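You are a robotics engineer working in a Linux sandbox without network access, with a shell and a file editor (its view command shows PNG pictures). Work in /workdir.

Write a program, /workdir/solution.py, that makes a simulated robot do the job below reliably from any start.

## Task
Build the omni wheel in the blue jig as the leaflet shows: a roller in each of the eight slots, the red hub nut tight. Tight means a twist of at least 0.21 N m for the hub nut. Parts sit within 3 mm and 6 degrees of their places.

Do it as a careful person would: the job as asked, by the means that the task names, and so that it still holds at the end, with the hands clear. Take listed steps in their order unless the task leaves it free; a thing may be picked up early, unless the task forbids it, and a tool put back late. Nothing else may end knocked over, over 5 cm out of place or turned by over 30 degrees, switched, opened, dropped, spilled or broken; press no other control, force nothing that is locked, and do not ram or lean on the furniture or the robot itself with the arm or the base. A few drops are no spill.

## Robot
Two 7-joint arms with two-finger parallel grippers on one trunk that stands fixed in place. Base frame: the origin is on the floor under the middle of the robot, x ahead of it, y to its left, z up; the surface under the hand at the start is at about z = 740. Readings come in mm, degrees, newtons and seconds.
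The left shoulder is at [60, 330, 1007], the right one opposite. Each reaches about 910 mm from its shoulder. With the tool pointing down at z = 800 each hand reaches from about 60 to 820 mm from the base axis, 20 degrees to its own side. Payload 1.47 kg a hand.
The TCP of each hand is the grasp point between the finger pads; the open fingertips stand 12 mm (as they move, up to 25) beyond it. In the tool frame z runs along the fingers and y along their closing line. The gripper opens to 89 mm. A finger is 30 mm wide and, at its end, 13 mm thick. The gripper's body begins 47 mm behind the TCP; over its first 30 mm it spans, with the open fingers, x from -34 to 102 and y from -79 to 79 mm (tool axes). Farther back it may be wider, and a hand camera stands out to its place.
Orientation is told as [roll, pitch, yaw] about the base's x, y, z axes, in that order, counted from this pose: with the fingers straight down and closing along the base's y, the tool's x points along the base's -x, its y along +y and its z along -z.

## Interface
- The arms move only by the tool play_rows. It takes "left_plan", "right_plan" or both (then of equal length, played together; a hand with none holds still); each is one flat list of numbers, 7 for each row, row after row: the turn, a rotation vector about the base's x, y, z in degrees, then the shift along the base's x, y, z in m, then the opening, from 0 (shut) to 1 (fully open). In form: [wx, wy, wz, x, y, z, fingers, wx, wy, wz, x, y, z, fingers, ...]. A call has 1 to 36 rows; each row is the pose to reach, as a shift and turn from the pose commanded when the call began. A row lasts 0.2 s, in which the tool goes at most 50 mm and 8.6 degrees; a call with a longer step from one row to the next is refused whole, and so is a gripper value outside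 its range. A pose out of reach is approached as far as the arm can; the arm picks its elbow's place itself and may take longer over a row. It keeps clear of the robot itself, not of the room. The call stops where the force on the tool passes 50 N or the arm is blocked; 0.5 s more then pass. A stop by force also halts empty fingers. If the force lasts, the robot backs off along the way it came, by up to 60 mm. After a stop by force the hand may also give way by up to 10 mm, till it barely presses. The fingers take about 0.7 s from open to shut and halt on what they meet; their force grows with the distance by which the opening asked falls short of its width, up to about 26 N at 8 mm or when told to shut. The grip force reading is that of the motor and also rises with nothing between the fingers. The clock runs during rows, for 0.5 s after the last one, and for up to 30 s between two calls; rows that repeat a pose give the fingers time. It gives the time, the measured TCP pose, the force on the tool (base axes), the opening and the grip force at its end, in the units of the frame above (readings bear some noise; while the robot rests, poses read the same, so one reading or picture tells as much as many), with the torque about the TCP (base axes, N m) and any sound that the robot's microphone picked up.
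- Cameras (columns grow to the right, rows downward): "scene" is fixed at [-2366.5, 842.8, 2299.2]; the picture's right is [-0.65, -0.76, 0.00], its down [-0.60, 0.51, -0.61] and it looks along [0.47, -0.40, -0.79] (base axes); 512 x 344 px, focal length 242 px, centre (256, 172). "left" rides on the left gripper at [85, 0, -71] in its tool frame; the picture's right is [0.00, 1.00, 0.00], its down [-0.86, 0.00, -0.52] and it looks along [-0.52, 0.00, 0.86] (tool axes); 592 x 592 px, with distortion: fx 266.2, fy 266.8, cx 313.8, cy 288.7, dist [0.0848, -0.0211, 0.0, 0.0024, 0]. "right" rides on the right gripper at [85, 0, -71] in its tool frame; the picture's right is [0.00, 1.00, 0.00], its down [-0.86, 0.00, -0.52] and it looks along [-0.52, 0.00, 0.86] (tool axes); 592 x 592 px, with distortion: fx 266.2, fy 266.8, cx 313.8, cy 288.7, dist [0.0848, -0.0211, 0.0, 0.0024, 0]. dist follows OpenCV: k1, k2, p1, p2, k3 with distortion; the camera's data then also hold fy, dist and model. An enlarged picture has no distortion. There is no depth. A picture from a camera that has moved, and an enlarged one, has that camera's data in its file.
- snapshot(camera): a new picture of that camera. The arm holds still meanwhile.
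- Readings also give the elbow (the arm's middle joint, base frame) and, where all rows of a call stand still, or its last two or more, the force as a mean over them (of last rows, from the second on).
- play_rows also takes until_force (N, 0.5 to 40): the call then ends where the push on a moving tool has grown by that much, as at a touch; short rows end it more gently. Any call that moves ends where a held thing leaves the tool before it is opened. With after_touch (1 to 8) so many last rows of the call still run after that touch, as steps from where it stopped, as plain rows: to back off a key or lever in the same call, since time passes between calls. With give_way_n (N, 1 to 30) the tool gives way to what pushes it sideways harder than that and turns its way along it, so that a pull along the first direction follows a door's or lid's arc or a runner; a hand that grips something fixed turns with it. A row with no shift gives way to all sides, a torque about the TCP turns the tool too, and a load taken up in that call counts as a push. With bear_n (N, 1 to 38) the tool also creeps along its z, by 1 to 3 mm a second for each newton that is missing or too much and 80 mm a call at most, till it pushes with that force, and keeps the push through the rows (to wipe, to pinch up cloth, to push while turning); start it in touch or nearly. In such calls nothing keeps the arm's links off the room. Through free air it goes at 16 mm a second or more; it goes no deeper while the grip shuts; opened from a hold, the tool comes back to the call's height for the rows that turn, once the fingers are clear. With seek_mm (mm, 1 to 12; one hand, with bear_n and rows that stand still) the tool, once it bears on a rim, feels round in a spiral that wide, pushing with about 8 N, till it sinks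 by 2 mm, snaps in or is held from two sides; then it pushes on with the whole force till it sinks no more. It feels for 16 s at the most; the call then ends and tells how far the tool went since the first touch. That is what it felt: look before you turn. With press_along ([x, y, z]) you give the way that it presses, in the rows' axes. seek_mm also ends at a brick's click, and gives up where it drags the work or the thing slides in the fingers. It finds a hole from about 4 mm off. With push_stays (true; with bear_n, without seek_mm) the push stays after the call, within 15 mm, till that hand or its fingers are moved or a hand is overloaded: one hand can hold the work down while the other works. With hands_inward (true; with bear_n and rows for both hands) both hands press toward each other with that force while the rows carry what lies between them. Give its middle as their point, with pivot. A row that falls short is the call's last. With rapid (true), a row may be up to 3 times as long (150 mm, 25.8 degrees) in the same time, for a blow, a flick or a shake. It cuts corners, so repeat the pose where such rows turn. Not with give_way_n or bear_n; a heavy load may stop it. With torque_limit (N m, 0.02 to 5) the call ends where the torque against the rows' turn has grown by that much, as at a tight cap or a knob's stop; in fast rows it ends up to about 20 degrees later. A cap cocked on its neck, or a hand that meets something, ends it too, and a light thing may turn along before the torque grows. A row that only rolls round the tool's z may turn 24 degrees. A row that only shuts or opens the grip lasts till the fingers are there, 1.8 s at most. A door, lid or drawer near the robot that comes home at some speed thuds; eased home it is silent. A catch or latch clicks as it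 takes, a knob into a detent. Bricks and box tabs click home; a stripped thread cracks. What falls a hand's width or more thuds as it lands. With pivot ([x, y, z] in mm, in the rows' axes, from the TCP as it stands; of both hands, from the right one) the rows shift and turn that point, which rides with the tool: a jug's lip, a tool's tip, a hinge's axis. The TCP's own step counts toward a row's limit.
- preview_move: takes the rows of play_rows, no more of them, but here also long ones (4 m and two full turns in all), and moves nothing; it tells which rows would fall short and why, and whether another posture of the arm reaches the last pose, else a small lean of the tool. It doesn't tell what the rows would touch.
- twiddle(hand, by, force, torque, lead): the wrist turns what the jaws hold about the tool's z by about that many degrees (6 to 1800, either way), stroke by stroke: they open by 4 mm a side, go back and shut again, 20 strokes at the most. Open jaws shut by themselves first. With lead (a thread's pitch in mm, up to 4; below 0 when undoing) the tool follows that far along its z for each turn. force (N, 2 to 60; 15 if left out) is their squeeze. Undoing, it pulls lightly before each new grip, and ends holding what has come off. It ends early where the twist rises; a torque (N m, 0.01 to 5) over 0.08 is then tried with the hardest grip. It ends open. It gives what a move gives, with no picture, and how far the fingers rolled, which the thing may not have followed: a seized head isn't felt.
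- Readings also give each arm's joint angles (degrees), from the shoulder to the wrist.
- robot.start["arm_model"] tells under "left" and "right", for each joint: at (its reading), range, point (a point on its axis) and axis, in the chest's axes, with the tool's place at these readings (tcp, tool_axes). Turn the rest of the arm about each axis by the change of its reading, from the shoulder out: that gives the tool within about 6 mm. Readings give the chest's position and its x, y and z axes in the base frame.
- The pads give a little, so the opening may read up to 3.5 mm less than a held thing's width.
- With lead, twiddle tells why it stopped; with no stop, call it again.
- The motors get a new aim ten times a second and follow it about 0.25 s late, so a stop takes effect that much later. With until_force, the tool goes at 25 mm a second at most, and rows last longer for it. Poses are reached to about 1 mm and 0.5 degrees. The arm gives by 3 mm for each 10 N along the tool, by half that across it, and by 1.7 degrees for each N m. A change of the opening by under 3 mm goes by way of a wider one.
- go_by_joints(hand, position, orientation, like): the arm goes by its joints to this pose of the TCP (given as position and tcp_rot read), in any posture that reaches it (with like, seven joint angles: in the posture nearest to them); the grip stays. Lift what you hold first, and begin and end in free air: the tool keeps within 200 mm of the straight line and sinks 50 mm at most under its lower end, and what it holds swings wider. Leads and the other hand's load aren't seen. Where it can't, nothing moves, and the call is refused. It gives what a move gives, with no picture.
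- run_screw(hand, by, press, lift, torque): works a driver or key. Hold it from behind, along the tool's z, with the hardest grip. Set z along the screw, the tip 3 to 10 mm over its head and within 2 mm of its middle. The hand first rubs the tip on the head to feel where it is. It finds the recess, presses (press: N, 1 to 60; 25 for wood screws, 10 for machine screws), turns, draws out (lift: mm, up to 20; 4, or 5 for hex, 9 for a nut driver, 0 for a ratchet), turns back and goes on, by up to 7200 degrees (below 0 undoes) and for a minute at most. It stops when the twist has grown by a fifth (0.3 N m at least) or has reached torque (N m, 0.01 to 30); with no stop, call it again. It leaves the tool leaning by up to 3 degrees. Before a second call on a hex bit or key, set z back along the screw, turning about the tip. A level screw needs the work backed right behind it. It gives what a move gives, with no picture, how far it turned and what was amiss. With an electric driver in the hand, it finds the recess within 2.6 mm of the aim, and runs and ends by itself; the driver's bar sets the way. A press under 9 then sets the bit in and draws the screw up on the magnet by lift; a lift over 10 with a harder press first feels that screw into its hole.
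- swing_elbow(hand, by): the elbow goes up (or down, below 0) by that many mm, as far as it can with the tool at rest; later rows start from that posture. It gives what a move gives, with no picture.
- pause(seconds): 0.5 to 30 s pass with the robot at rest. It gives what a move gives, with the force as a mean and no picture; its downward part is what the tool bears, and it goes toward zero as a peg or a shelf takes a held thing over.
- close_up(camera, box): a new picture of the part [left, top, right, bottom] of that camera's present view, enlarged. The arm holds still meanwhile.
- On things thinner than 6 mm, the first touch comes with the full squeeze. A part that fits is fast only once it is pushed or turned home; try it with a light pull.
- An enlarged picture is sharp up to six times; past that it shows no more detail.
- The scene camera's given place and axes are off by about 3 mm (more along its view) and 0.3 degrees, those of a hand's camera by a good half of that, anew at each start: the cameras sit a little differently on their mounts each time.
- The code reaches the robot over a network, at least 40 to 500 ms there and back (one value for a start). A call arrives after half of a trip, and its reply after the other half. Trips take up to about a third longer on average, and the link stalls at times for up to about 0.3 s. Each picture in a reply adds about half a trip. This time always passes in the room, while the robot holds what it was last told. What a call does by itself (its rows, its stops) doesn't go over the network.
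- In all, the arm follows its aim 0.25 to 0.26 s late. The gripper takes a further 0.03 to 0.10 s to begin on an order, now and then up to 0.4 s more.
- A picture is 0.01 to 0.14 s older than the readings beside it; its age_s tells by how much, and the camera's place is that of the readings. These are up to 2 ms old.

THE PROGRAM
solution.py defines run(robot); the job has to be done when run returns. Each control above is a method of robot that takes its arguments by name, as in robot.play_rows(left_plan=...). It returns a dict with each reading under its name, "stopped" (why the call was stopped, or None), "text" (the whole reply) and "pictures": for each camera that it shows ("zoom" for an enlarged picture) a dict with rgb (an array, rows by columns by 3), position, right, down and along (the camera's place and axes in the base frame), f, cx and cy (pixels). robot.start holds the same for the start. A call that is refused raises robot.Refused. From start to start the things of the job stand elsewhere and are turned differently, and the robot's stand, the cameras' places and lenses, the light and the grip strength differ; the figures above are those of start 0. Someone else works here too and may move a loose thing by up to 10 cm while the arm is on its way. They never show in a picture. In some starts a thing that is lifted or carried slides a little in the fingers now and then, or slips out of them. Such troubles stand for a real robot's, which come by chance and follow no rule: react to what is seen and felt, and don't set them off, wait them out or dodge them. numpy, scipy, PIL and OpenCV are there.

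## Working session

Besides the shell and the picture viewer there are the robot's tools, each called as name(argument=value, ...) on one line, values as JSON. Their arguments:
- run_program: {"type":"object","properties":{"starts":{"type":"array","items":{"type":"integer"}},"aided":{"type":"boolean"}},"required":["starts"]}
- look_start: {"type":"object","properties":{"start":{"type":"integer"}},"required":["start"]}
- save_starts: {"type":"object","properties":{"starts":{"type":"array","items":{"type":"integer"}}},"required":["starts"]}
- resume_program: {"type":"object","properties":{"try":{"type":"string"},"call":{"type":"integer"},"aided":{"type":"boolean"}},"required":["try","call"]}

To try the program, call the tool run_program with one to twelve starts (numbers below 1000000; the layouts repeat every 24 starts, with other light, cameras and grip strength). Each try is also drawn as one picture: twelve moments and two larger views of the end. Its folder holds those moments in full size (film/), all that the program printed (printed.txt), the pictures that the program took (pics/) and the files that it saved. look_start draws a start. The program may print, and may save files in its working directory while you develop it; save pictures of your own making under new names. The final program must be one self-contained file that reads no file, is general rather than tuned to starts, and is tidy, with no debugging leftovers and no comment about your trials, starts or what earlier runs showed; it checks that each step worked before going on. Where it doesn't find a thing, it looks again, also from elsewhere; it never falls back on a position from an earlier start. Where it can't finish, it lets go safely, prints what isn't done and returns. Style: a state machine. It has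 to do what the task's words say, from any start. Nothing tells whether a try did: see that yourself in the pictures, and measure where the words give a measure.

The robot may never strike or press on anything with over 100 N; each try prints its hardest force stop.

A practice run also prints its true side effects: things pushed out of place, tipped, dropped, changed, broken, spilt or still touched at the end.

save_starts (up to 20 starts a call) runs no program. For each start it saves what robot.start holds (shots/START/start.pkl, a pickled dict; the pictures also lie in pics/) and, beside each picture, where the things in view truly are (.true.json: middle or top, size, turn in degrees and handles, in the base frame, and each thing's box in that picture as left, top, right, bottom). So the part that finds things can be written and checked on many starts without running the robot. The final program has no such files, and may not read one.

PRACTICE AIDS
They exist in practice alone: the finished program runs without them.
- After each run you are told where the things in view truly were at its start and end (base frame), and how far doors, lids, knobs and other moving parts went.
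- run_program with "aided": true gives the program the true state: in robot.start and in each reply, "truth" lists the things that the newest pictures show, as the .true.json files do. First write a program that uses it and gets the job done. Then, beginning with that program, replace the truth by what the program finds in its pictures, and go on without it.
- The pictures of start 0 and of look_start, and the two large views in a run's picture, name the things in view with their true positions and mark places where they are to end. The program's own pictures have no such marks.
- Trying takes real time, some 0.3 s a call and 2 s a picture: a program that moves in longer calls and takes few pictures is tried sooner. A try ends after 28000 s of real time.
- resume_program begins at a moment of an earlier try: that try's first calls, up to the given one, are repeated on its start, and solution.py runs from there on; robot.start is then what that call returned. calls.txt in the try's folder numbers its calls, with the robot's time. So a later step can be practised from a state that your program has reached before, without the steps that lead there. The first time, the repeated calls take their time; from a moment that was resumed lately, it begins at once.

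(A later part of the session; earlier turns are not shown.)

```bash
cd /workdir; ls; ls dev runs runs/008_start0; wc -l dev/*.py; cat dev/p1_geometry.py
```

```text
dev
pics
runs
shots
solution.py
start0
dev:
base.py
dbg.py
geo.py
mont.py
p1_geometry.py
p2_vision.py
p3_find.py
p4_hand.py
t.py

runs:
003_start0
004_start0
005_start0
006_start0
006_start1
006_start10
006_start11
006_start2
006_start3
006_start4
006_start5
006_start6
006_start7
006_start8
006_start9
007_start11
008_start0

runs/008_start0:
calls.txt
data.pkl
film
film.png
log.txt
pics
printed.txt
solution.py
   45 dev/base.py
   21 dev/dbg.py
   49 dev/geo.py
   16 dev/mont.py
  312 dev/p1_geometry.py
  178 dev/p2_vision.py
  135 dev/p3_find.py
  255 dev/p4_hand.py
   12 dev/t.py
 1023 total
"""Builds the omni wheel in its jig: lower plate, eight rollers, upper plate, hub nut.

Lengths are in mm and angles in degrees. A pose is [x, y, z, roll, pitch, yaw] in the base
frame. A hand's own frame equals the base frame when its fingers point straight down: the
camera then sits towards -x and the fingers close along y.
"""
import itertools

import cv2
import numpy as np
from scipy.ndimage import gaussian_filter1d, maximum_filter1d, uniform_filter1d
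from scipy.optimize import linear_sum_assignment
from scipy.spatial.transform import Rotation

TABLE = 740.0

JIG_TOP = 33.0
JIG_HALF, POCKET_HALF = 19.05, 12.55
PLATE_R = 49.7
SLOT_HALF, SLOT_ROOT = 6.0, 27.0
AXLE_R, NOTCH_HALF, NOTCH_END = 42.0, 2.3, 11.3
FOOT, LOWER_TOP, STUD_TOP = 12.0, 22.0, 52.0
AXLE_DROP = 2.5
UPPER_TOP, HUB_TOP, HUB_R, HUB_BORE = 6.0, 16.0, 16.0, 8.5
NUT_TOP, NUT_R, NUT_BORE = 13.0, 15.4, 6.4
TYRE_RING, TYRE_TUBE = 10.5, 3.5
DRUM_R, DRUM_HALF, PIN_R, PIN_HALF = 11.0, 5.0, 1.5, 10.5
RACK_HALF, RACK_SIDE, RACK_BASE = 92.0, 26.0, 5.0
RAIL_IN, RAIL_OUT, RAIL_TOP, RACK_AXLE = 6.5, 12.5, 23.0, 21.0
RACK_SEATS = (-66.0, -22.0, 22.0, 66.0)
LEAFLET_HALF, LEAFLET_DEPTH, LEAFLET_TOP = 210.0, 193.0, 265.0


# ---------------------------------------------------------------- poses

def pose(x=0.0, y=0.0, z=0.0, roll=0.0, pitch=0.0, yaw=0.0):
    return np.array([x, y, z, roll, pitch, yaw], float)


def axes_of(p):
    """The rotation matrix of a pose."""
    a = np.radians(p[3:6])
    (cr, cp, cy), (sr, sp, sy) = np.cos(a), np.sin(a)
    return np.array([[cy * cp, cy * sp * sr - sy * cr, cy * sp * cr + sy * sr],
                     [sy * cp, sy * sp * sr + cy * cr, sy * sp * cr - cy * sr],
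                     [-sp, cp * sr, cp * cr]])


def pose_of(position, axes):
    angles = [np.arctan2(axes[2, 1], axes[2, 2]), -np.arcsin(np.clip(axes[2, 0], -1, 1)),
              np.arctan2(axes[1, 0], axes[0, 0])]
    return np.r_[position, np.degrees(angles)]


def to_base(p, points):
    return np.asarray(points, float) @ axes_of(p).T + p[:3]


def to_local(p, points):
    return (np.asarray(points, float) - p[:3]) @ axes_of(p)


def compose(a, b):
    return pose_of(to_base(a, b[:3]), axes_of(a) @ axes_of(b))


def inverse(p):
    return pose_of(to_local(p, np.zeros(3)), axes_of(p).T)


def raised(p, height):
    return p + pose(z=height)


def wrap(angle, period=360.0):
    return (angle + period / 2) % period - period / 2


def heading(angle):
    return np.array([np.cos(np.radians(angle)), np.sin(np.radians(angle)), 0.0])


def unit(vectors):
    return vectors / np.maximum(np.linalg.norm(vectors, axis=-1, keepdims=True), 1e-9)


def apart(a, b):
    """The distance of two places, seen from above."""
    return float(np.hypot(a[0] - b[0], a[1] - b[1]))


def tilt_of(p):
    return float(np.degrees(np.arccos(np.clip(axes_of(p)[2, 2], -1, 1))))


# ---------------------------------------------------------------- shapes of the parts

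def line(a, b, step=1.5, margin=0.8):
    """Edge samples, as rows of point and tangent, along a straight edge."""
    a, b = np.array(a, float), np.array(b, float)
    length = np.linalg.norm(b - a)
    count = max(2, int((length - 2 * margin) / step) + 1)
    along = np.linspace(margin, length - margin, count)[:, None]
    return np.c_[a + along * unit(b - a), np.tile(unit(b - a), (count, 1))]


def arc(radius, z, count, start=0.0, end=360.0):
    t = np.radians(start + (np.arange(count) + 0.5) / count * (end - start))
    return np.c_[radius * np.cos(t), radius * np.sin(t), np.full(count, z),
                 -np.sin(t), np.cos(t), np.zeros(count)]


def repeated(edges, count):
    edges = np.vstack(edges)
    turns = [axes_of(pose(yaw=360.0 * k / count)).T for k in range(count)]
    return np.vstack([np.c_[edges[:, :3] @ t, edges[:, 3:] @ t] for t in turns])


def in_drum(points, radius, low, high):
    return ((np.hypot(points[..., 0], points[..., 1]) < radius - 0.3)
            & (points[..., 2] > low + 0.3) & (points[..., 2] < high - 0.3))


def in_box(points, low, high):
    return np.all((points > np.add(low, 0.3)) & (points < np.subtract(high, 0.3)), axis=-1)


def in_spokes(points, low, high):
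    radius = np.hypot(points[..., 0], points[..., 1])
    angle = wrap(np.arctan2(points[..., 1], points[..., 0]), np.pi / 4)
    in_slot = ((np.abs(radius * np.sin(angle)) < SLOT_HALF + 0.3)
               & (radius * np.cos(angle) > SLOT_ROOT - 0.3))
    return in_drum(points, PLATE_R, low, high) & ~in_slot


def spoke_edges(z, notched=False, step=2.5):
    mouth = np.sqrt(PLATE_R ** 2 - SLOT_HALF ** 2)
    gap = np.degrees(np.arcsin(SLOT_HALF / PLATE_R)) + 1
    edges = [arc(PLATE_R, z, int(25 / step), gap, 45 - gap),
             line([SLOT_ROOT, -SLOT_HALF, z], [SLOT_ROOT, SLOT_HALF, z], step)]
    near, far = AXLE_R - NOTCH_HALF, AXLE_R + NOTCH_HALF
    side = [(SLOT_ROOT, SLOT_HALF), (mouth, SLOT_HALF)]
    if notched:
        side[1:1] = [(near, SLOT_HALF), (near, NOTCH_END), (far, NOTCH_END), (far, SLOT_HALF)]
    for sign in (1, -1):
        edges += [line([a[0], sign * a[1], z], [b[0], sign * b[1], z], step, 1.0)
                  for a, b in zip(side, side[1:])]
    return repeated(edges, 8)


class Shape:
    """What a camera can see of a thing: its edges, and its body, which hides other edges.

    The origin of an upright thing is the middle of its underside.
    """
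    radius = 50.0
    top = 0.0

    def edges(self, eye):
        raise NotImplementedError

    def contains(self, points):
        raise NotImplementedError


class Jig(Shape):
    radius, top = 27.0, JIG_TOP

    def edges(self, eye):
        return repeated([line([h, -h, JIG_TOP], [h, h, JIG_TOP], margin=2.0)
                         for h in (JIG_HALF, POCKET_HALF)], 4)

    def contains(self, points):
        return in_box(points, [-JIG_HALF, -JIG_HALF, 0], [JIG_HALF, JIG_HALF, JIG_TOP])


class LowerPlate(Shape):
    radius, top = PLATE_R, LOWER_TOP

    def edges(self, eye):
        return np.vstack([spoke_edges(LOWER_TOP, notched=True), spoke_edges(FOOT, step=5.0)])

    def contains(self, points):
        return (in_spokes(points, FOOT, LOWER_TOP) | in_drum(points, 9.0, FOOT, LOWER_TOP + 15)
                | in_drum(points, 7.0, FOOT, STUD_TOP + 1))


class UpperPlate(Shape):
    radius, top = PLATE_R, UPPER_TOP

    def edges(self, eye):
        return np.vstack([spoke_edges(UPPER_TOP), spoke_edges(0.0, step=5.0),
                          arc(HUB_R, HUB_TOP, 40), arc(HUB_BORE, HUB_TOP, 32)])

    def contains(self, points):
        return in_spokes(points, 0, UPPER_TOP) | in_drum(points, HUB_R, 0, HUB_TOP)


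class Nut(Shape):
    radius, top = NUT_R + 1, NUT_TOP

    def edges(self, eye):
        t = np.radians(np.arange(0, 360, 3.0))
        r = NUT_R + 0.55 * np.cos(12 * t)
        rim = np.c_[r * np.cos(t), r * np.sin(t), np.zeros(len(t))]
        rim = np.c_[rim, unit(np.roll(rim, -1, 0) - np.roll(rim, 1, 0))]
        return np.vstack([rim + pose(z=NUT_TOP), rim, arc(NUT_BORE, NUT_TOP, 40),
                          arc(NUT_BORE, 0.0, 40)])

    def contains(self, points):
        bore = np.hypot(points[..., 0], points[..., 1]) < NUT_BORE + 0.3
        return in_drum(points, NUT_R - 0.5, 0, NUT_TOP) & ~bore


class Roller(Shape):
    """The origin is its middle, and the axle runs along y."""
    radius = TYRE_RING + TYRE_TUBE

    def edges(self, eye):
        t = np.radians(np.arange(0, 360, 6.0))
        out = np.c_[np.cos(t), np.zeros(len(t)), np.sin(t)]
        along = np.c_[-np.sin(t), np.zeros(len(t)), np.cos(t)]
        edges = [self.tyre_outline(eye)]
        for sign in (1, -1):
            edges.append(np.c_[out * DRUM_R + [0, sign * (TYRE_TUBE - 0.05), 0], along])
            edges.append(np.c_[out * (DRUM_R - 0.6) + [0, sign * DRUM_HALF, 0], along][::2])
            flank = PIN_R * unit(np.cross([0, 1, 0], eye))
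            edges += [line(s * flank + [0, sign * DRUM_HALF, 0], s * flank + [0, sign * PIN_HALF, 0], 1.0)
                      for s in (1, -1)]
        return np.vstack(edges)

    @staticmethod
    def tyre_outline(eye):
        """Where sight lines graze the tyre, found as the extreme of its tube's spheres."""
        sight = unit(np.asarray(eye, float))
        u = unit(np.cross(sight, [0.01, 1, 0.02]))
        t = np.radians(np.arange(0, 360, 4.0))[:, None]
        normal = np.cos(t) * u + np.sin(t) * np.cross(sight, u)
        tangent = np.cross(sight, normal)
        points = np.zeros_like(normal)
        for _ in range(3):
            grazing = np.cross(tangent, unit(eye - points))
            grazing *= np.sign(np.sum(grazing * normal, axis=1, keepdims=True))
            points = TYRE_RING * unit(grazing * [1, 0, 1]) + TYRE_TUBE * unit(grazing)
        return np.c_[points, tangent][np.hypot(points[:, 0], points[:, 2]) > DRUM_R + 0.5]

    def contains(self, points):
        radius, side = np.hypot(points[..., 0], points[..., 2]), np.abs(points[..., 1])
        return ((np.hypot(radius - TYRE_RING, side) < TYRE_TUBE - 0.3)
                | ((radius < DRUM_R - 0.7) & (side < DRUM_HALF - 0.3))
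                | ((radius < PIN_R - 0.3) & (side < PIN_HALF)))


class Rack(Shape):
    """The rails run along x."""
    radius, top = RACK_HALF, RAIL_TOP

    def edges(self, eye):
        ends = [-RACK_HALF] + [s + d for s in RACK_SEATS for d in (-2.6, 2.6)] + [RACK_HALF]
        edges = [line([-RACK_HALF, RACK_SIDE, RACK_BASE], [RACK_HALF, RACK_SIDE, RACK_BASE], 4.0),
                 line([RACK_HALF, -RACK_SIDE, RACK_BASE], [RACK_HALF, RACK_SIDE, RACK_BASE], 2.0),
                 line([-RACK_HALF, RACK_SIDE, 0], [RACK_HALF, RACK_SIDE, 0], 8.0)]
        edges += [line([x, RAIL_IN, RAIL_TOP], [x, RAIL_OUT, RAIL_TOP]) for x in ends]
        edges += [line([a, y, RAIL_TOP], [b, y, RAIL_TOP], 3.0)
                  for a, b in zip(ends[::2], ends[1::2]) for y in (RAIL_IN, RAIL_OUT)]
        return repeated(edges, 2)

    def contains(self, points):
        folded = np.abs(points) * [1, 1, 0] + points * [0, 0, 1]
        notch = (np.abs(wrap(points[..., 0] - RACK_SEATS[0], 44.0)) < 2.9) & (points[..., 2] > RACK_AXLE - 2)
        return (in_box(folded, [-1, -1, 0], [RACK_HALF, RACK_SIDE, RACK_BASE])
                | (in_box(folded, [-1, RAIL_IN, 0], [RACK_HALF, RAIL_OUT, RAIL_TOP]) & ~notch))


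def finger_length(width):
    """How far the fingertips stand beyond the TCP; the fingers swing on 55 mm links."""
    return np.sqrt(55.0 ** 2 - ((width - 18.0) / 2) ** 2) - 29.7


class Fingers(Shape):
    """A hand as far as it stands in its own camera's way."""

    def __init__(self, width):
        self.width = width

    def contains(self, points):
        folded = np.abs(points) * [0, 1, 0] + points * [1, 0, 1]
        inner, tip = self.width / 2 - 0.5, -finger_length(self.width) - 1.5
        return (in_box(folded, [-17, inner, tip], [17, inner + 16, 50])
                | in_box(folded, [-17, inner, tip + 36], [17, inner + 36, 70])
                | in_box(folded, [-36, -1, 44], [36, 56, 90]))

    def corners(self):
        """Points that outline the whole hand, camera included."""
        side, tip = self.width / 2 + 13, -finger_length(self.width)
        boxes = [([-15, 15], [-side, side], [tip, 20]), ([-34, 34], [-53, 53], [47, 120, 200]),
                 ([-8, 8], [-89, 89], [44, 92]), ([58], [-17, 17], [80, 125]),
                 ([-95], [-15, 15], [64]), ([-113], [-15, 15], [88])]
        return np.array([corner for box in boxes for corner in itertools.product(*box)], float)


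JIG, LOWER, UPPER, NUT, ROLLER, RACK = Jig(), LowerPlate(), UpperPlate(), Nut(), Roller(), Rack()


def rack_seat(rack, index):
    return compose(rack, pose(x=RACK_SEATS[index], z=RACK_AXLE))


def wheel_seat(lower, slot):
    """The pose of a roller that rests in a slot; its x points away from the hub."""
    return compose(lower, pose(*(AXLE_R * heading(45.0 * slot))[:2], LOWER_TOP - AXLE_DROP, yaw=45.0 * slot))
```

```bash
cd /workdir; cat dev/p2_vision.py
```

```text
# ---------------------------------------------------------------- measuring in pictures

class View:
    """A picture with its camera's place, corrected by the error of the camera's mount."""

    def __init__(self, picture, mount=np.zeros(6), blockers=()):
        self.rgb = np.asarray(picture["rgb"], np.float32)
        u, _, vt = np.linalg.svd(np.c_[picture["right"], picture["down"], picture["along"]])
        self.given_axes, self.given_eye = u @ vt, np.array(picture["position"], float)
        self.focal = np.array([picture["f"], picture.get("fy", picture["f"])])
        self.centre = np.array([picture["cx"], picture["cy"]]) - 0.5
        self.distortion = picture.get("dist")
        self.blockers = list(blockers)
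        self.set_mount(mount)

    def set_mount(self, mount):
        self.eye = self.given_eye + self.given_axes @ mount[:3]
        self.axes = self.given_axes @ axes_of(mount)

    def project(self, points):
        local = (np.asarray(points, float) - self.eye) @ self.axes
        depth = np.maximum(local[..., 2], 1e-3)
        x, y = np.clip(local[..., 0] / depth, -9, 9), np.clip(local[..., 1] / depth, -9, 9)
        if self.distortion is not None:
            k1, k2, p1, p2, k3 = self.distortion
            r2 = np.minimum(x * x + y * y, 3.0)
            gain = 1 + r2 * (k1 + r2 * (k2 + r2 * k3))
            x, y = (x * gain + 2 * p1 * x * y + p2 * (r2 + 2 * x * x),
                    y * gain + p1 * (r2 + 2 * y * y) + 2 * p2 * x * y)
        return np.stack([x, y], -1) * self.focal + self.centre

    def pixels_per_mm(self, point):
        return self.focal[0] / max((point[:3] - self.eye) @ self.axes[:, 2], 1.0)

    def in_frame(self, pixels, margin=3):
        size = np.array(self.rgb.shape[1::-1])
        return np.all((pixels > margin) & (pixels < size - 1 - margin), axis=-1)

    def sees(self, points, blockers=()):
        """Which points are in the picture with no body between them and the camera."""
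        offsets = self.eye - points
        lengths = np.linalg.norm(offsets, axis=1)[:, None]
        steps = np.c_[np.tile(np.arange(0.7, 45, 0.7), (len(points), 1)),
                      np.maximum(lengths - np.arange(40, 150, 2.0), 0.7)]
        samples = points[:, None] + steps[..., None] * (offsets / lengths)[:, None]
        free = self.in_frame(self.project(points))
        for shape, p in self.blockers + list(blockers):
            free[free] = ~shape.contains(to_local(p, samples[free])).any(axis=1)
        return free

    def colours(self, points):
        return sample(self.rgb, self.project(points))


def sample(image, pixels):
    grid = np.asarray(pixels, np.float32)
    rows = grid.reshape(-1, grid.shape[-2], 2)
    values = cv2.remap(image, rows[..., 0], rows[..., 1], cv2.INTER_LINEAR, borderMode=cv2.BORDER_REPLICATE)
    return values.reshape(grid.shape[:-1] + image.shape[2:])


def visible_edges(view, shape, p, blockers=()):
    edges = shape.edges(to_local(p, view.eye))
    return edges[view.sees(to_base(p, edges[:, :3]), [(shape, p)] + list(blockers))]


def edge_pixels(view, edges, p):
    """Where edge samples fall in the picture, and the directions across them there."""
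    pixels = view.project(to_base(p, edges[:, :3]))
    along = unit(view.project(to_base(p, edges[:, :3] + 0.2 * edges[:, 3:])) - pixels)
    return pixels, along[:, ::-1] * [1, -1]


def trace_edges(view, edges, p, reach):
    """Finds the strongest colour step near each edge sample; reach is in mm."""
    pixels, across = edge_pixels(view, edges, p)
    reach = max(1.5, reach * view.pixels_per_mm(p))
    steps = np.arange(-np.ceil(reach) - 2, np.ceil(reach) + 2.1, 0.5)
    grid = pixels[:, None] + steps[None, :, None] * across[:, None]
    along = (across[:, ::-1] * [-1, 1])[:, None]
    profile = np.mean([sample(view.rgb, grid + k * along) for k in (-1.5, 0, 1.5)], axis=0)
    slope = np.linalg.norm(gaussian_filter1d(profile, 1.6, axis=1, order=1), axis=2)
    slope /= gaussian_filter1d(profile.mean(axis=2), 3.0, axis=1) + 25
    peaks = (slope >= np.roll(slope, 1, 1)) & (slope >= np.roll(slope, -1, 1)) & (np.abs(steps) <= reach)
    merit = peaks * np.sqrt(slope) * np.exp(-(steps / reach) ** 2)
    rows, best = np.arange(len(edges)), np.clip(merit.argmax(axis=1), 1, len(steps) - 2)
    before, peak, after = (slope[rows, best + k] for k in (-1, 0, 1))
    shift = steps[best] + 0.25 * np.clip((before - after) / np.minimum(before - 2 * peak + after, -1e-9), -1, 1)
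    weight = np.clip(peak / 0.02 - 0.4, 0, 1) * (merit.max(axis=1) > 0)
    return pixels + shift[:, None] * across, across, weight


def edge_misses(view, edges, p, traced):
    """The distances, in mm, of edge samples from the colour steps traced for them."""
    pixels, across, _ = traced
    gaps = view.project(to_base(p, edges[:, :3])) - pixels
    return np.sum(gaps * across, axis=1) / view.pixels_per_mm(p)


def solve(misses, weights, values, prior, spread, scale):
    """Robust least squares: small misses, with the values held near the prior by its spread."""
    spread = np.maximum(spread, 1e-4)
    for _ in range(4):
        miss = misses(values)
        slopes = np.array([(misses(values + 0.01 * e) - miss) / 0.01 for e in np.eye(len(values))]).T
        weight = weights / (1 + (miss / scale) ** 2) / 0.4 ** 2
        values = values - np.linalg.solve((slopes.T * weight) @ slopes + np.diag(spread ** -2.0),
                                          (slopes.T * weight) @ miss + (values - prior) / spread ** 2)
    return values


def fit(view, shape, guess, spread, blockers=(), reaches=(1.6, 1.0, 0.6)):
    """Fits a shape's edges to the picture. Returns its pose and the share of edges that match."""
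    p = np.array(guess, float)
    for reach in reaches:
        edges = visible_edges(view, shape, p, blockers)
        if len(edges) < 12:
            return p, 0.0
        traced = trace_edges(view, edges, p, reach)
        p = solve(lambda q: edge_misses(view, edges, q, traced), traced[2], p, guess, np.array(spread), reach / 3)
    near = np.abs(edge_misses(view, edges, p, traced)) < max(0.25, 0.6 / view.pixels_per_mm(p))
    return p, float(np.mean(near * traced[2]))


def search(view, shape, guess, shifts, turns=(0.0,), blockers=(), blur=0.5):
    """The pose, among the guess moved by each shift and turned by each turn, with the best edges."""
    sigma = max(0.7, blur * view.pixels_per_mm(guess))
    smooth = cv2.GaussianBlur(view.rgb, (0, 0), sigma)
    smooth = np.log(smooth + 25)
    gx, gy = np.gradient(smooth, axis=1), np.gradient(smooth, axis=0)
    tensor = np.dstack([(gx * gx).sum(2), (gx * gy).sum(2), (gy * gy).sum(2)]) * np.float32(sigma ** 2)
    best, best_score = np.array(guess, float), -1.0
    for turn in turns:
        p = guess + pose(yaw=turn)
        edges = visible_edges(view, shape, p, blockers)
        if len(edges) < 12:
            continue
        edges = edges[::1 + len(edges) // 250]
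        nx, ny = edge_pixels(view, edges, p)[1].T
        found = sample(tensor, view.project(to_base(p, edges[:, :3])[None] + shifts[:, None]))
        across = found[..., 0] * nx * nx + 2 * found[..., 1] * nx * ny + found[..., 2] * ny * ny
        strength = np.sqrt(np.maximum(2 * across - found[..., 0] - found[..., 2], 0))
        scores = np.mean(strength / (strength + 0.12), axis=1)
        if scores.max() > best_score:
            best, best_score = p + pose(*shifts[scores.argmax()]), scores.max()
    return best


def grid_of(reach, step, first=(1, 0, 0), second=(0, 1, 0)):
    """Shifts that cover a square in the plane of two directions."""
    t = np.arange(-round(reach / step), round(reach / step) + 1) * step
    return (t[:, None, None] * np.array(first, float) + t[None, :, None] * np.array(second, float)).reshape(-1, 3)


def calibrate(views, shape, guess, spread, mount, blockers=()):
    """Fits a thing's pose and the error of the camera's mount to several views of the thing."""
    prior, spread = np.r_[guess, np.zeros(6)], np.r_[spread, 1.5, 1.5, 1.5, 0.25, 0.25, 0.25]
    values = np.r_[guess, mount]
    for reach in (3.0, 2.0, 1.2, 0.7, 0.5):
        data = []
        for view in views:
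            view.set_mount(values[6:])
            edges = visible_edges(view, shape, values[:6], blockers)
            if len(edges) >= 12:
                data.append((view, edges, trace_edges(view, edges, values[:6], reach)))
        if not data:
            return values[:6], mount, 0.0

        def misses(v):
            for seen, _, _ in data:
                seen.set_mount(v[6:])
            return np.concatenate([edge_misses(seen, e, v[:6], traced) for seen, e, traced in data])

        weights = np.concatenate([traced[2] for _, _, traced in data])
        values = solve(misses, weights, values, prior, spread, reach / 2)
    return values[:6], values[6:], float(np.mean(weights * (np.abs(misses(values)) < 0.35)))
```

```bash
cd /workdir; cat dev/p3_find.py; cat dev/t.py; cat dev/dbg.py
```

```text
# ---------------------------------------------------------------- finding things on the bench

class BenchMap:
    """A picture redrawn as seen from above, at a height over the table; rows run along x."""
    STEP = 2.0
    X, Y = np.arange(470.0, 1010.0, STEP), np.arange(-720.0, 720.0, STEP)

    def __init__(self, view, height):
        self.view, self.z = view, TABLE + height
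        self.points = np.stack(np.meshgrid(self.X, self.Y, [self.z], indexing="ij"), -1)[:, :, 0]
        coarse = self.points[2::5, 2::5]
        seen = view.sees(coarse.reshape(-1, 3)).reshape(coarse.shape[:2]).astype(np.uint8)
        self.valid = cv2.resize(cv2.erode(seen, np.ones((2, 2))), self.points.shape[1::-1],
                                interpolation=cv2.INTER_NEAREST) > 0
        self.rgb = view.colours(self.points) + 4
        bench = self.rgb[self.valid & (self.points[..., 0] > 500) & (self.points[..., 0] < 860)]
        if len(bench) < 50:
            bench = self.rgb.reshape(-1, 3)
        brightness = bench.sum(axis=1)
        self.white = np.median(bench[brightness >= np.median(brightness)], axis=0)
        self.warm, self.red, self.light = tints(self.rgb, self.white)

    def place(self, row, column, height):
        """Where the sight line through a cell is at a height over the table."""
        sight = np.array([self.X[0] + row * self.STEP, self.Y[0] + column * self.STEP, self.z]) - self.view.eye
        return self.view.eye + sight * (TABLE + height - self.view.eye[2]) / sight[2]

    def on_table(self, row, column, height, yaw=0.0):
        return pose(*self.place(row, column, height)[:2], TABLE, yaw=yaw)

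    def kernel_grid(self, half):
        t = np.arange(-int(half / self.STEP), int(half / self.STEP) + 1) * self.STEP
        return np.meshgrid(t, t, indexing="ij")

    def peaks(self, score, least, spacing):
        """The cells with the highest scores, best first and well apart."""
        score = np.where(self.valid, score, 0).astype(np.float32)
        found = []
        while score.max() > least and len(found) < 12:
            row, column = np.unravel_index(score.argmax(), score.shape)
            found.append((row, column))
            cv2.circle(score, (int(column), int(row)), int(spacing / self.STEP), 0, -1)
        return found

    def blobs(self, mask, smallest, largest):
        mask = cv2.morphologyEx((mask & self.valid).astype(np.uint8), cv2.MORPH_CLOSE, np.ones((3, 3)))
        _, _, stats, centres = cv2.connectedComponentsWithStats(mask)
        return [centre[::-1] for area, centre in zip(stats[1:, 4] * self.STEP ** 2, centres[1:])
                if smallest < area < largest]

    def jigs(self):
        return [self.on_table(*cell, 24.0) for cell in self.blobs(self.warm < -0.5, 900, 4200)]

    def nuts(self):
        mask = (self.red > 0.6) & (self.warm < 1.45 * self.red)
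        return [self.on_table(*cell, NUT_TOP / 2) for cell in self.blobs(mask, 350, 1700)]

    def plates(self, shape):
        """Spoke plates answer to a ring with eight waves, whose phase gives their turn."""
        x, y = self.kernel_grid(50)
        ring = (np.hypot(x, y) > 29) & (np.hypot(x, y) < 47)
        plate = np.clip((self.warm - 0.1) / 0.2, 0, 1) * np.clip((0.85 - self.warm) / 0.2, 0.3, 1)
        plate = (plate * np.clip(self.light / 0.4, 0, 1) * self.valid).astype(np.float32)
        cos, sin = (cv2.filter2D(plate, -1, -ring * wave(8 * np.arctan2(y, x)) / ring.sum())
                    for wave in (np.cos, np.sin))
        cover = cv2.filter2D(plate, -1, ring / ring.sum())
        return [self.on_table(*cell, shape.top - 2, np.degrees(np.arctan2(sin[cell], cos[cell])) / 8)
                for cell in self.peaks(np.hypot(cos, sin) * (cover > 0.45), 0.085, 70)]

    def racks(self):
        x, y = self.kernel_grid(112)
        wood = (np.clip((self.warm - 0.25) / 0.25, 0, 1) * self.valid).astype(np.float32)
        yaws, scores = np.arange(-180.0, 0.0, 3.0), []
        for yaw in yaws:
            c, s, _ = heading(yaw)
            along, across = np.abs(c * x + s * y), np.abs(c * y - s * x)
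            inside = (along < RACK_HALF) & (across < RACK_SIDE)
            around = (along < RACK_HALF + 14) & (across < RACK_SIDE + 12) & ~inside
            scores.append(cv2.filter2D(wood, -1, inside / inside.sum() - around / around.sum()))
        best = np.argmax(scores, axis=0)
        return [self.on_table(*cell, 8.0, yaws[best[cell]]) for cell in self.peaks(np.max(scores, axis=0), 0.5, 60)]

    def thin_lines(self):
        """How much each cell looks like part of a dark line along y between pale grounds."""
        sides = np.minimum(np.roll(self.light, 3, 0), np.roll(self.light, -3, 0))
        pale = (np.abs(np.roll(self.warm, 3, 0)) < 0.25) & (np.abs(np.roll(self.warm, -3, 0)) < 0.4)
        return np.clip((sides / self.light - 1.03) / 0.12, 0, 1) * (pale & (sides > 0.45) & self.valid)

    def bare(self):
        """Which cells show nothing but the table."""
        steep = cv2.morphologyEx(self.light, cv2.MORPH_GRADIENT, np.ones((3, 3))) > 0.16 * self.light
        return self.valid & (np.abs(self.warm) < 0.2) & (self.light > 0.4) & ~steep


def tints(rgb, white):
    """Warmth, redness and lightness of colours, measured against the table's white."""
    red, green, blue = np.moveaxis(np.log(rgb / white), -1, 0)
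    return red - blue, red - green, rgb.sum(axis=-1) / white.sum()


def find_leaflet(maps):
    """The pose of the leaflet's front foot, with x pointing into the card; None if unseen."""
    step, xs, ys = BenchMap.STEP, BenchMap.X, BenchMap.Y
    lines = maximum_filter1d(np.max([m.thin_lines() for m in maps], axis=0), 2, axis=0).astype(np.float32)
    found = []
    for yaw in np.arange(-35.0, 35.1, 0.5):
        slope = -np.tan(np.radians(yaw))
        rows, columns = np.meshgrid(np.arange(-150, len(xs) + 150), np.arange(len(ys)), indexing="ij")
        sheared = cv2.remap(lines, columns.astype(np.float32), (rows + slope * ys / step).astype(np.float32),
                            cv2.INTER_LINEAR)
        score = uniform_filter1d(sheared, int(2 * LEAFLET_HALF * heading(yaw)[0] / step), axis=1, mode="constant")
        for row in np.nonzero(score.max(axis=1) > 0.35)[0]:
            y = ys[score[row] >= score[row].max() - 0.01].mean()
            found.append((score[row].max(), xs[0] + rows[row, 0] * step + slope * y, y, yaw))
    found = [f for f in found if f[1] > 720]
    if not found:
        return None
    best = max(found)
    _, x, y, yaw = min((f for f in found if f[0] > 0.8 * best[0] and abs(f[3] - best[3]) < 1), key=lambda f: f[1])
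    return pose(x, y, TABLE, yaw=yaw)


def tyre_darkness(view, roller, white, blockers=()):
    """The share of a roller's visible tread that is as dark and grey as rubber."""
    t = np.radians(np.arange(0, 360, 8.0))
    out = np.c_[np.cos(t), np.zeros(len(t)), np.sin(t)]
    tread = out * (TYRE_RING + TYRE_TUBE)
    tread = to_base(roller, tread[np.sum(out * unit(to_local(roller, view.eye) - tread), axis=1) > 0.25])
    tread = tread[view.sees(tread, blockers)] if len(tread) else tread
    if len(tread) < 3:
        return 0.0
    warm, _, light = tints(view.colours(tread) + 4, white)
    return float(np.mean((np.abs(warm) < 0.3) & (light < 0.62)))

import sys,pickle,json,os; sys.path.insert(0,'/workdir/dev')
import geo
from geo import load,save
for f in sorted(os.listdir('/workdir/dev')):
    if f.startswith('p') and f[1].isdigit() and f.endswith('.py'): exec(compile(open('/workdir/dev/'+f).read(),f,'exec'))
np.set_printoptions(linewidth=200,suppress=True,precision=2)
def draw(view,items,blockers=(),zoom=1):
    im=cv2.resize(view.rgb.astype(np.uint8),None,fx=zoom,fy=zoom,interpolation=cv2.INTER_CUBIC)
    for sh,p in items:
        e=visible_edges(view,sh,p,blockers)
        for u in view.project(to_base(p,e[:,:3])): cv2.circle(im,tuple(np.round(((u+.5)*zoom-.5)*16).astype(int)),14,(0,255,0),-1,cv2.LINE_AA,4)
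    return im

import pickle, sys, time as _time  # DBG
_LOG = []  # DBG
def dbg(*a):  # DBG
    with open('log.txt', 'a') as f, np.printoptions(precision=2, suppress=True, linewidth=200): print(*a, file=f)  # DBG
def trace(hand, goal, error, reply, options):  # DBG
    text = [l[:200] for l in reply['text'].split('\n') if not l.startswith(('time', 'left_', 'right_', 'chest', 'left joints', 'right joints'))]  # DBG
    dbg(f"  #{CALLS[0]} {reply['time']:.1f} {hand.name[0]}", goal.round(1), 'err', error.round(1), 'F', hand.force, 'T', reply[hand.name + '_torque'], 'w', hand.width, options or '', text or '')  # DBG
CALLS = [0]  # DBG
class Counting:  # DBG
    def __init__(self, robot): self._r = robot; self.start = robot.start; self.Refused = robot.Refused  # DBG
    def __getattr__(self, name):  # DBG
        def call(**kw):  # DBG
            CALLS[0] += 1  # DBG
            out = getattr(self._r, name)(**kw)  # DBG
            for k, p in out.get('pictures', {}).items():  # DBG
                p['call'] = CALLS[0]  # DBG
            if out.get('truth'): TRUTH[:] = [out['truth']]  # DBG
            return out  # DBG
        return call  # DBG
TRUTH = []  # DBG
```

```bash
cd /workdir; cat dev/p4_hand.py; cat /tmp/x.py
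```

```text
# ---------------------------------------------------------------- the arms

class Trouble(Exception):
    """A step did not work; the job takes stock and tries again."""


class Room:
    """What the hands must keep clear of."""

    def __init__(self):
        self.leaflet = None
        self.jig = None

    def meets_leaflet(self, points, margin):
        if self.leaflet is None:
            return points[..., 0] > 860 + 0.3 * (points[..., 2] - TABLE) - margin
        x, y, z = np.moveaxis(to_local(self.leaflet, points), -1, 0)
        slope = np.arctan2(LEAFLET_TOP, LEAFLET_DEPTH / 2)
        return ((x * np.sin(slope) - z * np.cos(slope) > -margin)
                & (np.abs(y) < LEAFLET_HALF + 20 + margin) & (z < LEAFLET_TOP + margin))

    def hidden_by_leaflet(self, eye, point):
        return self.leaflet is not None and self.meets_leaflet(np.linspace(eye, point[:3], 80), 0.0).any()

    def lets(self, p, width, margin=12.0):
        """Whether a hand in this pose keeps off the leaflet, and its body over all other things."""
        corners = Fingers(width).corners()
        points = to_base(p, corners)
        body = points[corners[:, 2] > 40]
        least = np.full(len(body), TABLE + STUD_TOP + 6)
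        if self.jig is not None:
            least[np.hypot(*(body[:, :2] - self.jig[:2]).T) < 75] += JIG_TOP - FOOT
        return bool(np.all(body[:, 2] > least) and not self.meets_leaflet(points, margin).any())


class Hand:
    """One arm with its gripper and camera. Yaws count on through whole turns of the wrist."""
    OPEN = 89.0
    SPAN, WRIST_ASIDE, WRIST_BACK = 648.8, 76.0, 246.8
    EYE = np.array([-85.0, 0.0, 71.0])
    CLEAR_HEIGHT = TABLE + 88.0
    POSTURE = [20.0, 0.0, 0.0, 100.0, 0.0, 70.0, -150.0]

    def __init__(self, robot, name, room):
        self.robot, self.name, self.room = robot, name, room
        self.side = 1 if name == "left" else -1
        self.shoulder = np.add(robot.start["arm_model"][name]["point"][0], robot.start["chest position"])
        self.lens = robot.start["pictures"][name]
        self.mount, self.calibrated = np.zeros(6), False
        self.eyes = []
        self.load = None
        self.read(robot.start)
        self.opening = min(self.OPEN, self.width + 0.5)
        self.rebase()
        self.view_of(self.lens)

    # ---- readings

    def read(self, reply):
        self.reply = reply
        self.width = reply[self.name + "_width"]
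        self.force = np.array(reply[self.name + "_contact_force"])
        p = pose(*reply[self.name + "_position"], *reply[self.name + "_tcp_rot"])
        twist = reply[self.name + "_joint angles"][6] + 180
        p[5] += 360 * round((self.bearing(p) + self.side * twist - p[5]) / 360)
        self.pose = p

    def rebase(self):
        """Takes the measured pose as the one last commanded."""
        self.aim, self.doubt = self.pose.copy(), 0.25

    # ---- reach

    def bearing(self, p):
        return np.degrees(np.arctan2(p[1] - self.shoulder[1], p[0] - self.shoulder[0]))

    def twist(self, p):
        """How far the wrist is from the end of its turn, from 0 to 360."""
        return (self.side * (p[5] - self.bearing(p))) % 360

    def wound(self, p):
        return np.r_[p[:5], self.bearing(p) + self.side * self.twist(p)]

    def slack(self, p):
        """How much farther the arm could stretch in this pose."""
        x, y, z = to_local(p, self.shoulder)
        return self.SPAN - np.hypot(np.hypot(x, y) - self.WRIST_ASIDE, z - self.WRIST_BACK)

    def can_take(self, p, width, slack=6.0):
        return self.slack(p) > slack and 20 < self.twist(p) < 340 and self.room.lets(p, width)

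    # ---- moving

    def play(self, poses, **options):
        """Plays rows through the poses. Returns why the call was stopped, or None."""
        rows, start = [], axes_of(self.aim).T
        for p in poses:
            turn = Rotation.from_matrix(axes_of(p) @ start).as_rotvec(degrees=True)
            rows += [*turn, *(p[:3] - self.aim[:3]) / 1000, self.opening / self.OPEN]
        reply = self.robot.play_rows(**{self.name + "_plan": [float(v) for v in rows]}, **options)
        self.doubt += (0.006 * np.abs(poses[-1] - self.aim).max()) ** 2
        self.read(reply)
        error = self.pose - poses[-1]
        error[3:] = wrap(error[3:])
        trace(self, poses[-1], error, reply, options)  # DBG
        if reply["stopped"] or "bear_n" in options or np.abs(error).max() > 3.5:
            self.rebase()
        else:
            trust = self.doubt / (self.doubt + 0.12)
            self.aim, self.doubt = poses[-1] + trust * error, self.doubt * (1 - trust) + 0.005
        return reply["stopped"]

    def follow(self, path, pace=36.0):
        """Runs along a path of poses in free air, easing in and out."""
        steps = np.abs(np.diff(path, axis=0))
        cost = np.maximum(np.linalg.norm(steps[:, :3], axis=1) / pace, steps[:, 3:].sum(axis=1) / 8.0)
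        marks = np.r_[0, np.cumsum(cost + 1e-6)]
        legs = int(np.ceil(max(marks[-1] / 30, steps[:, 3:].sum() / 170, 1)))
        turned = np.r_[0, np.cumsum(cost / 30 + steps[:, 3:].sum(axis=1) / 170 + 1e-6)]
        while np.diff(np.interp(np.linspace(0, turned[-1], legs + 1), turned, marks)).max() > 30:
            legs += 1
        ends = np.interp(np.linspace(0, turned[-1], legs + 1), turned, marks)
        for begin, end in zip(ends, ends[1:]):
            speeds = np.r_[0.5, np.ones(max(0, int(np.ceil(end - begin - 1.35)))), 0.6, 0.25, 0, 0]
            at = begin + (end - begin) * np.cumsum(speeds) / speeds.sum()
            poses = np.array([np.interp(at, marks, column) for column in path.T]).T
            stopped = self.play(poses)
            if stopped or np.abs(self.pose - poses[-1]).max() > 6:
                raise Trouble(f"the {self.name} arm did not get through: {stopped or 'it fell short'}")

    def near(self, p):
        """The same pose, with its yaw counted like the wrist's present one."""
        return np.r_[p[:5], self.aim[5] + wrap(p[5] - self.aim[5])]

    def move(self, goal, pace=36.0):
        self.follow(np.array([self.aim, self.near(goal)]), pace)

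    def settle(self, goal, within=0.45):
        """Moves to a pose close by, and corrects until the reading agrees."""
        for _ in range(3):
            self.move(goal, 12.0)
            if apart(self.pose, goal) < within:
                break

    def feel(self, goal, force=4.0, pace=2.5):
        """Moves slowly and stops at a touch. Returns whether something was touched."""
        goal = self.near(goal)
        span = max(np.linalg.norm(goal[:3] - self.aim[:3]) / pace, np.abs(goal[3:] - self.aim[3:]).sum() / 5)
        rows = np.linspace(self.aim, goal, min(33, int(span)) + 2)[1:]
        return bool(self.play(np.r_[rows, rows[-1:]], until_force=force))

    def travel(self, goal, hanging=0.0):
        """Goes up, over everything on the bench and down to the goal, round the leaflet."""
        goal = self.wound(goal)
        level = self.CLEAR_HEIGHT + finger_length(18.0) + hanging
        if apart(self.aim, goal) < 25 and np.abs(goal[3:] - self.aim[3:]).max() < 12:
            level = 0.0
        over_start, over_goal = (raised(p, max(0.0, level - p[2])) for p in (self.aim, goal))
        path = np.vstack([np.linspace(self.aim, over_start, 12), np.linspace(over_start, over_goal, 60),
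                          np.linspace(over_goal, goal, 12)])
        inward = -np.array([heading(self.bearing(p)) for p in path])
        back = np.zeros(len(path))
        for k in range(1, len(path) - 1):
            while back[k] < 200 and not self.passes(path[k] + pose(*back[k] * inward[k])):
                back[k] += 3
        cruise = slice(12, 72)
        back[cruise] = np.maximum(back[cruise], uniform_filter1d(maximum_filter1d(back[cruise], 9), 7)
                                  * np.minimum(1, np.minimum(np.arange(60), np.arange(60)[::-1]) / 5))
        path[:, :3] += back[:, None] * inward
        self.follow(path)

    def passes(self, p):
        corners = to_base(p, Fingers(max(self.width, self.opening)).corners())
        return self.slack(p) > 4 and not self.room.meets_leaflet(corners, 8.0).any()

    def take_posture(self, p):
        """Goes, high over the bench, to a pose with the elbow up and the wrist unwound."""
        try:
            self.read(self.robot.go_by_joints(hand=self.name, position=[float(v) for v in p[:3]],
                                              orientation=[float(wrap(v)) for v in p[3:]], like=self.POSTURE))
            self.rebase()
        except self.robot.Refused:
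            self.travel(p)

    def set_opening(self, width):
        self.opening = float(np.clip(width, 0, self.OPEN))
        self.play(np.array([self.aim] * 3))

    # ---- looking

    def view_of(self, picture):
        blockers = [(Fingers(self.width), self.pose.copy())]
        if self.load is not None:
            blockers.append((self.load.shape, compose(self.pose, self.load.hold)))
        view = View(picture, self.mount, blockers)
        self.eyes.append(compose(inverse(self.pose), pose_of(view.given_eye, view.given_axes[:, [1, 0, 2]] * [1, 1, -1])))
        return view

    def own_view(self, picture):
        """A picture as seen in the hand's own frame."""
        view = View(picture, blockers=[(Fingers(self.width), pose())])
        eye = np.mean(self.eyes, axis=0)
        view.given_eye, view.given_axes = eye[:3], (axes_of(eye) * [1, 1, -1])[:, [1, 0, 2]]
        view.set_mount(self.mount)
        return view

    def snapshot(self):
        return self.view_of(self.robot.snapshot(camera=self.name)["pictures"][self.name])

    def close_up(self, point, half):
        """An enlarged picture that covers a ball around a point."""
        wide = self.own_view(self.lens)
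        local = to_local(self.pose, point[:3])
        ring = wide.project(local + half * np.r_[wide.axes.T[:2], -wide.axes.T[:2]])
        size = wide.rgb.shape[0]
        edge = int(np.clip(np.ptp(ring, axis=0).max(), size / 6, size))
        left, top = np.clip(ring.mean(axis=0) - edge / 2, 0, size - edge).astype(int)
        box = [int(left), int(top), int(left + edge), int(top + edge)]
        return self.robot.close_up(camera=self.name, box=box)["pictures"]["zoom"]

    def look(self, point, half):
        return self.view_of(self.close_up(point, half))

    def viewpoints(self, point, distance, slants=(6.0, 28.0)):
        """Poses from which the camera sees a point: for each yaw, the one that leans least."""
        found = []
        outward = self.bearing(point)
        for twist, slant in itertools.product(np.arange(30.0, 331.0, 30.0), slants):
            for lean in (0.0, 8.0, 16.0, 24.0, 32.0):
                axes = (Rotation.from_rotvec(-lean * heading(outward + 90), degrees=True).as_matrix()
                        @ axes_of(pose(yaw=outward + self.side * twist)))
                sight = np.array([np.sin(np.radians(slant)), 0, -np.cos(np.radians(slant))])
                p = pose_of(point[:3] - axes @ (self.EYE + distance * sight), axes)
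                if p[2] > TABLE + 100 and self.can_take(p, self.opening, 10.0):
                    found.append(self.wound(p))
                    break
        return found

    def effort(self, p):
        """A rough measure of how long the way to a pose is."""
        way = self.wound(p) - self.aim
        return np.linalg.norm(way[:3]) / 36 + np.abs(way[3:]).sum() / 8

    def look_down_on(self, point, distance=170.0):
        """Moves to where the camera sees a point from as nearly above as the arm allows."""
        def slant(p):
            eye = to_base(p, self.EYE)
            return np.degrees(np.arctan2(apart(eye, point), eye[2] - point[2]))

        options = self.viewpoints(point, distance) or self.viewpoints(point, distance + 90, (6.0, 28.0, 36.0))
        if not options:
            raise Trouble(f"the {self.name} hand cannot get a view of {np.round(point[:2])}")
        self.travel(min(options, key=lambda p: slant(p) + 0.7 * self.effort(p)))

def run(robot):
    robot = Counting(robot)
    room = Room(); L = Hand(robot, 'left', room); R = Hand(robot, 'right', room)
    data = {}
    for h in (L, R): h.take_posture(pose(540, 170 * h.side, 1080, 0, -10, 10 * h.side))
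    for h in (L, R): h.move(pose(540, 170 * h.side, 1080, 0, -10, 10 * h.side))
    views = [h.snapshot() for h in (L, R)]
    room.leaflet = find_leaflet([BenchMap(v, 1.0) for v in views]); dbg(room.leaflet)
    def around(h, name, P, half, dist, n=5):
        vp = h.viewpoints(np.array(P, float), dist)
        data[name] = []
        for k in np.linspace(0, len(vp) - 1, n).astype(int):
            h.travel(vp[k]); data[name].append(h.close_up(np.array(P, float), half))
    R.travel(pose(420, -420, 1000, yaw=-60))
    around(L, 'jigL', [680, 50, 773], 32, 180, 6)
    around(L, 'lower', [581, -4, 763], 58, 180)
    around(L, 'upper', [581, 156, 746], 58, 190)
    around(L, 'nut', [717, 331, 750], 25, 180, 4)
    L.travel(pose(420, 420, 1000, yaw=60))
    around(R, 'jigR', [680, 50, 773], 32, 180, 6)
    around(R, 'rack', [546, -189, 760], 100, 190, 4)
    around(R, 'roller', [544, -167, 763], 30, 170, 8)
    pickle.dump(data, open('data.pkl', 'wb'))
```

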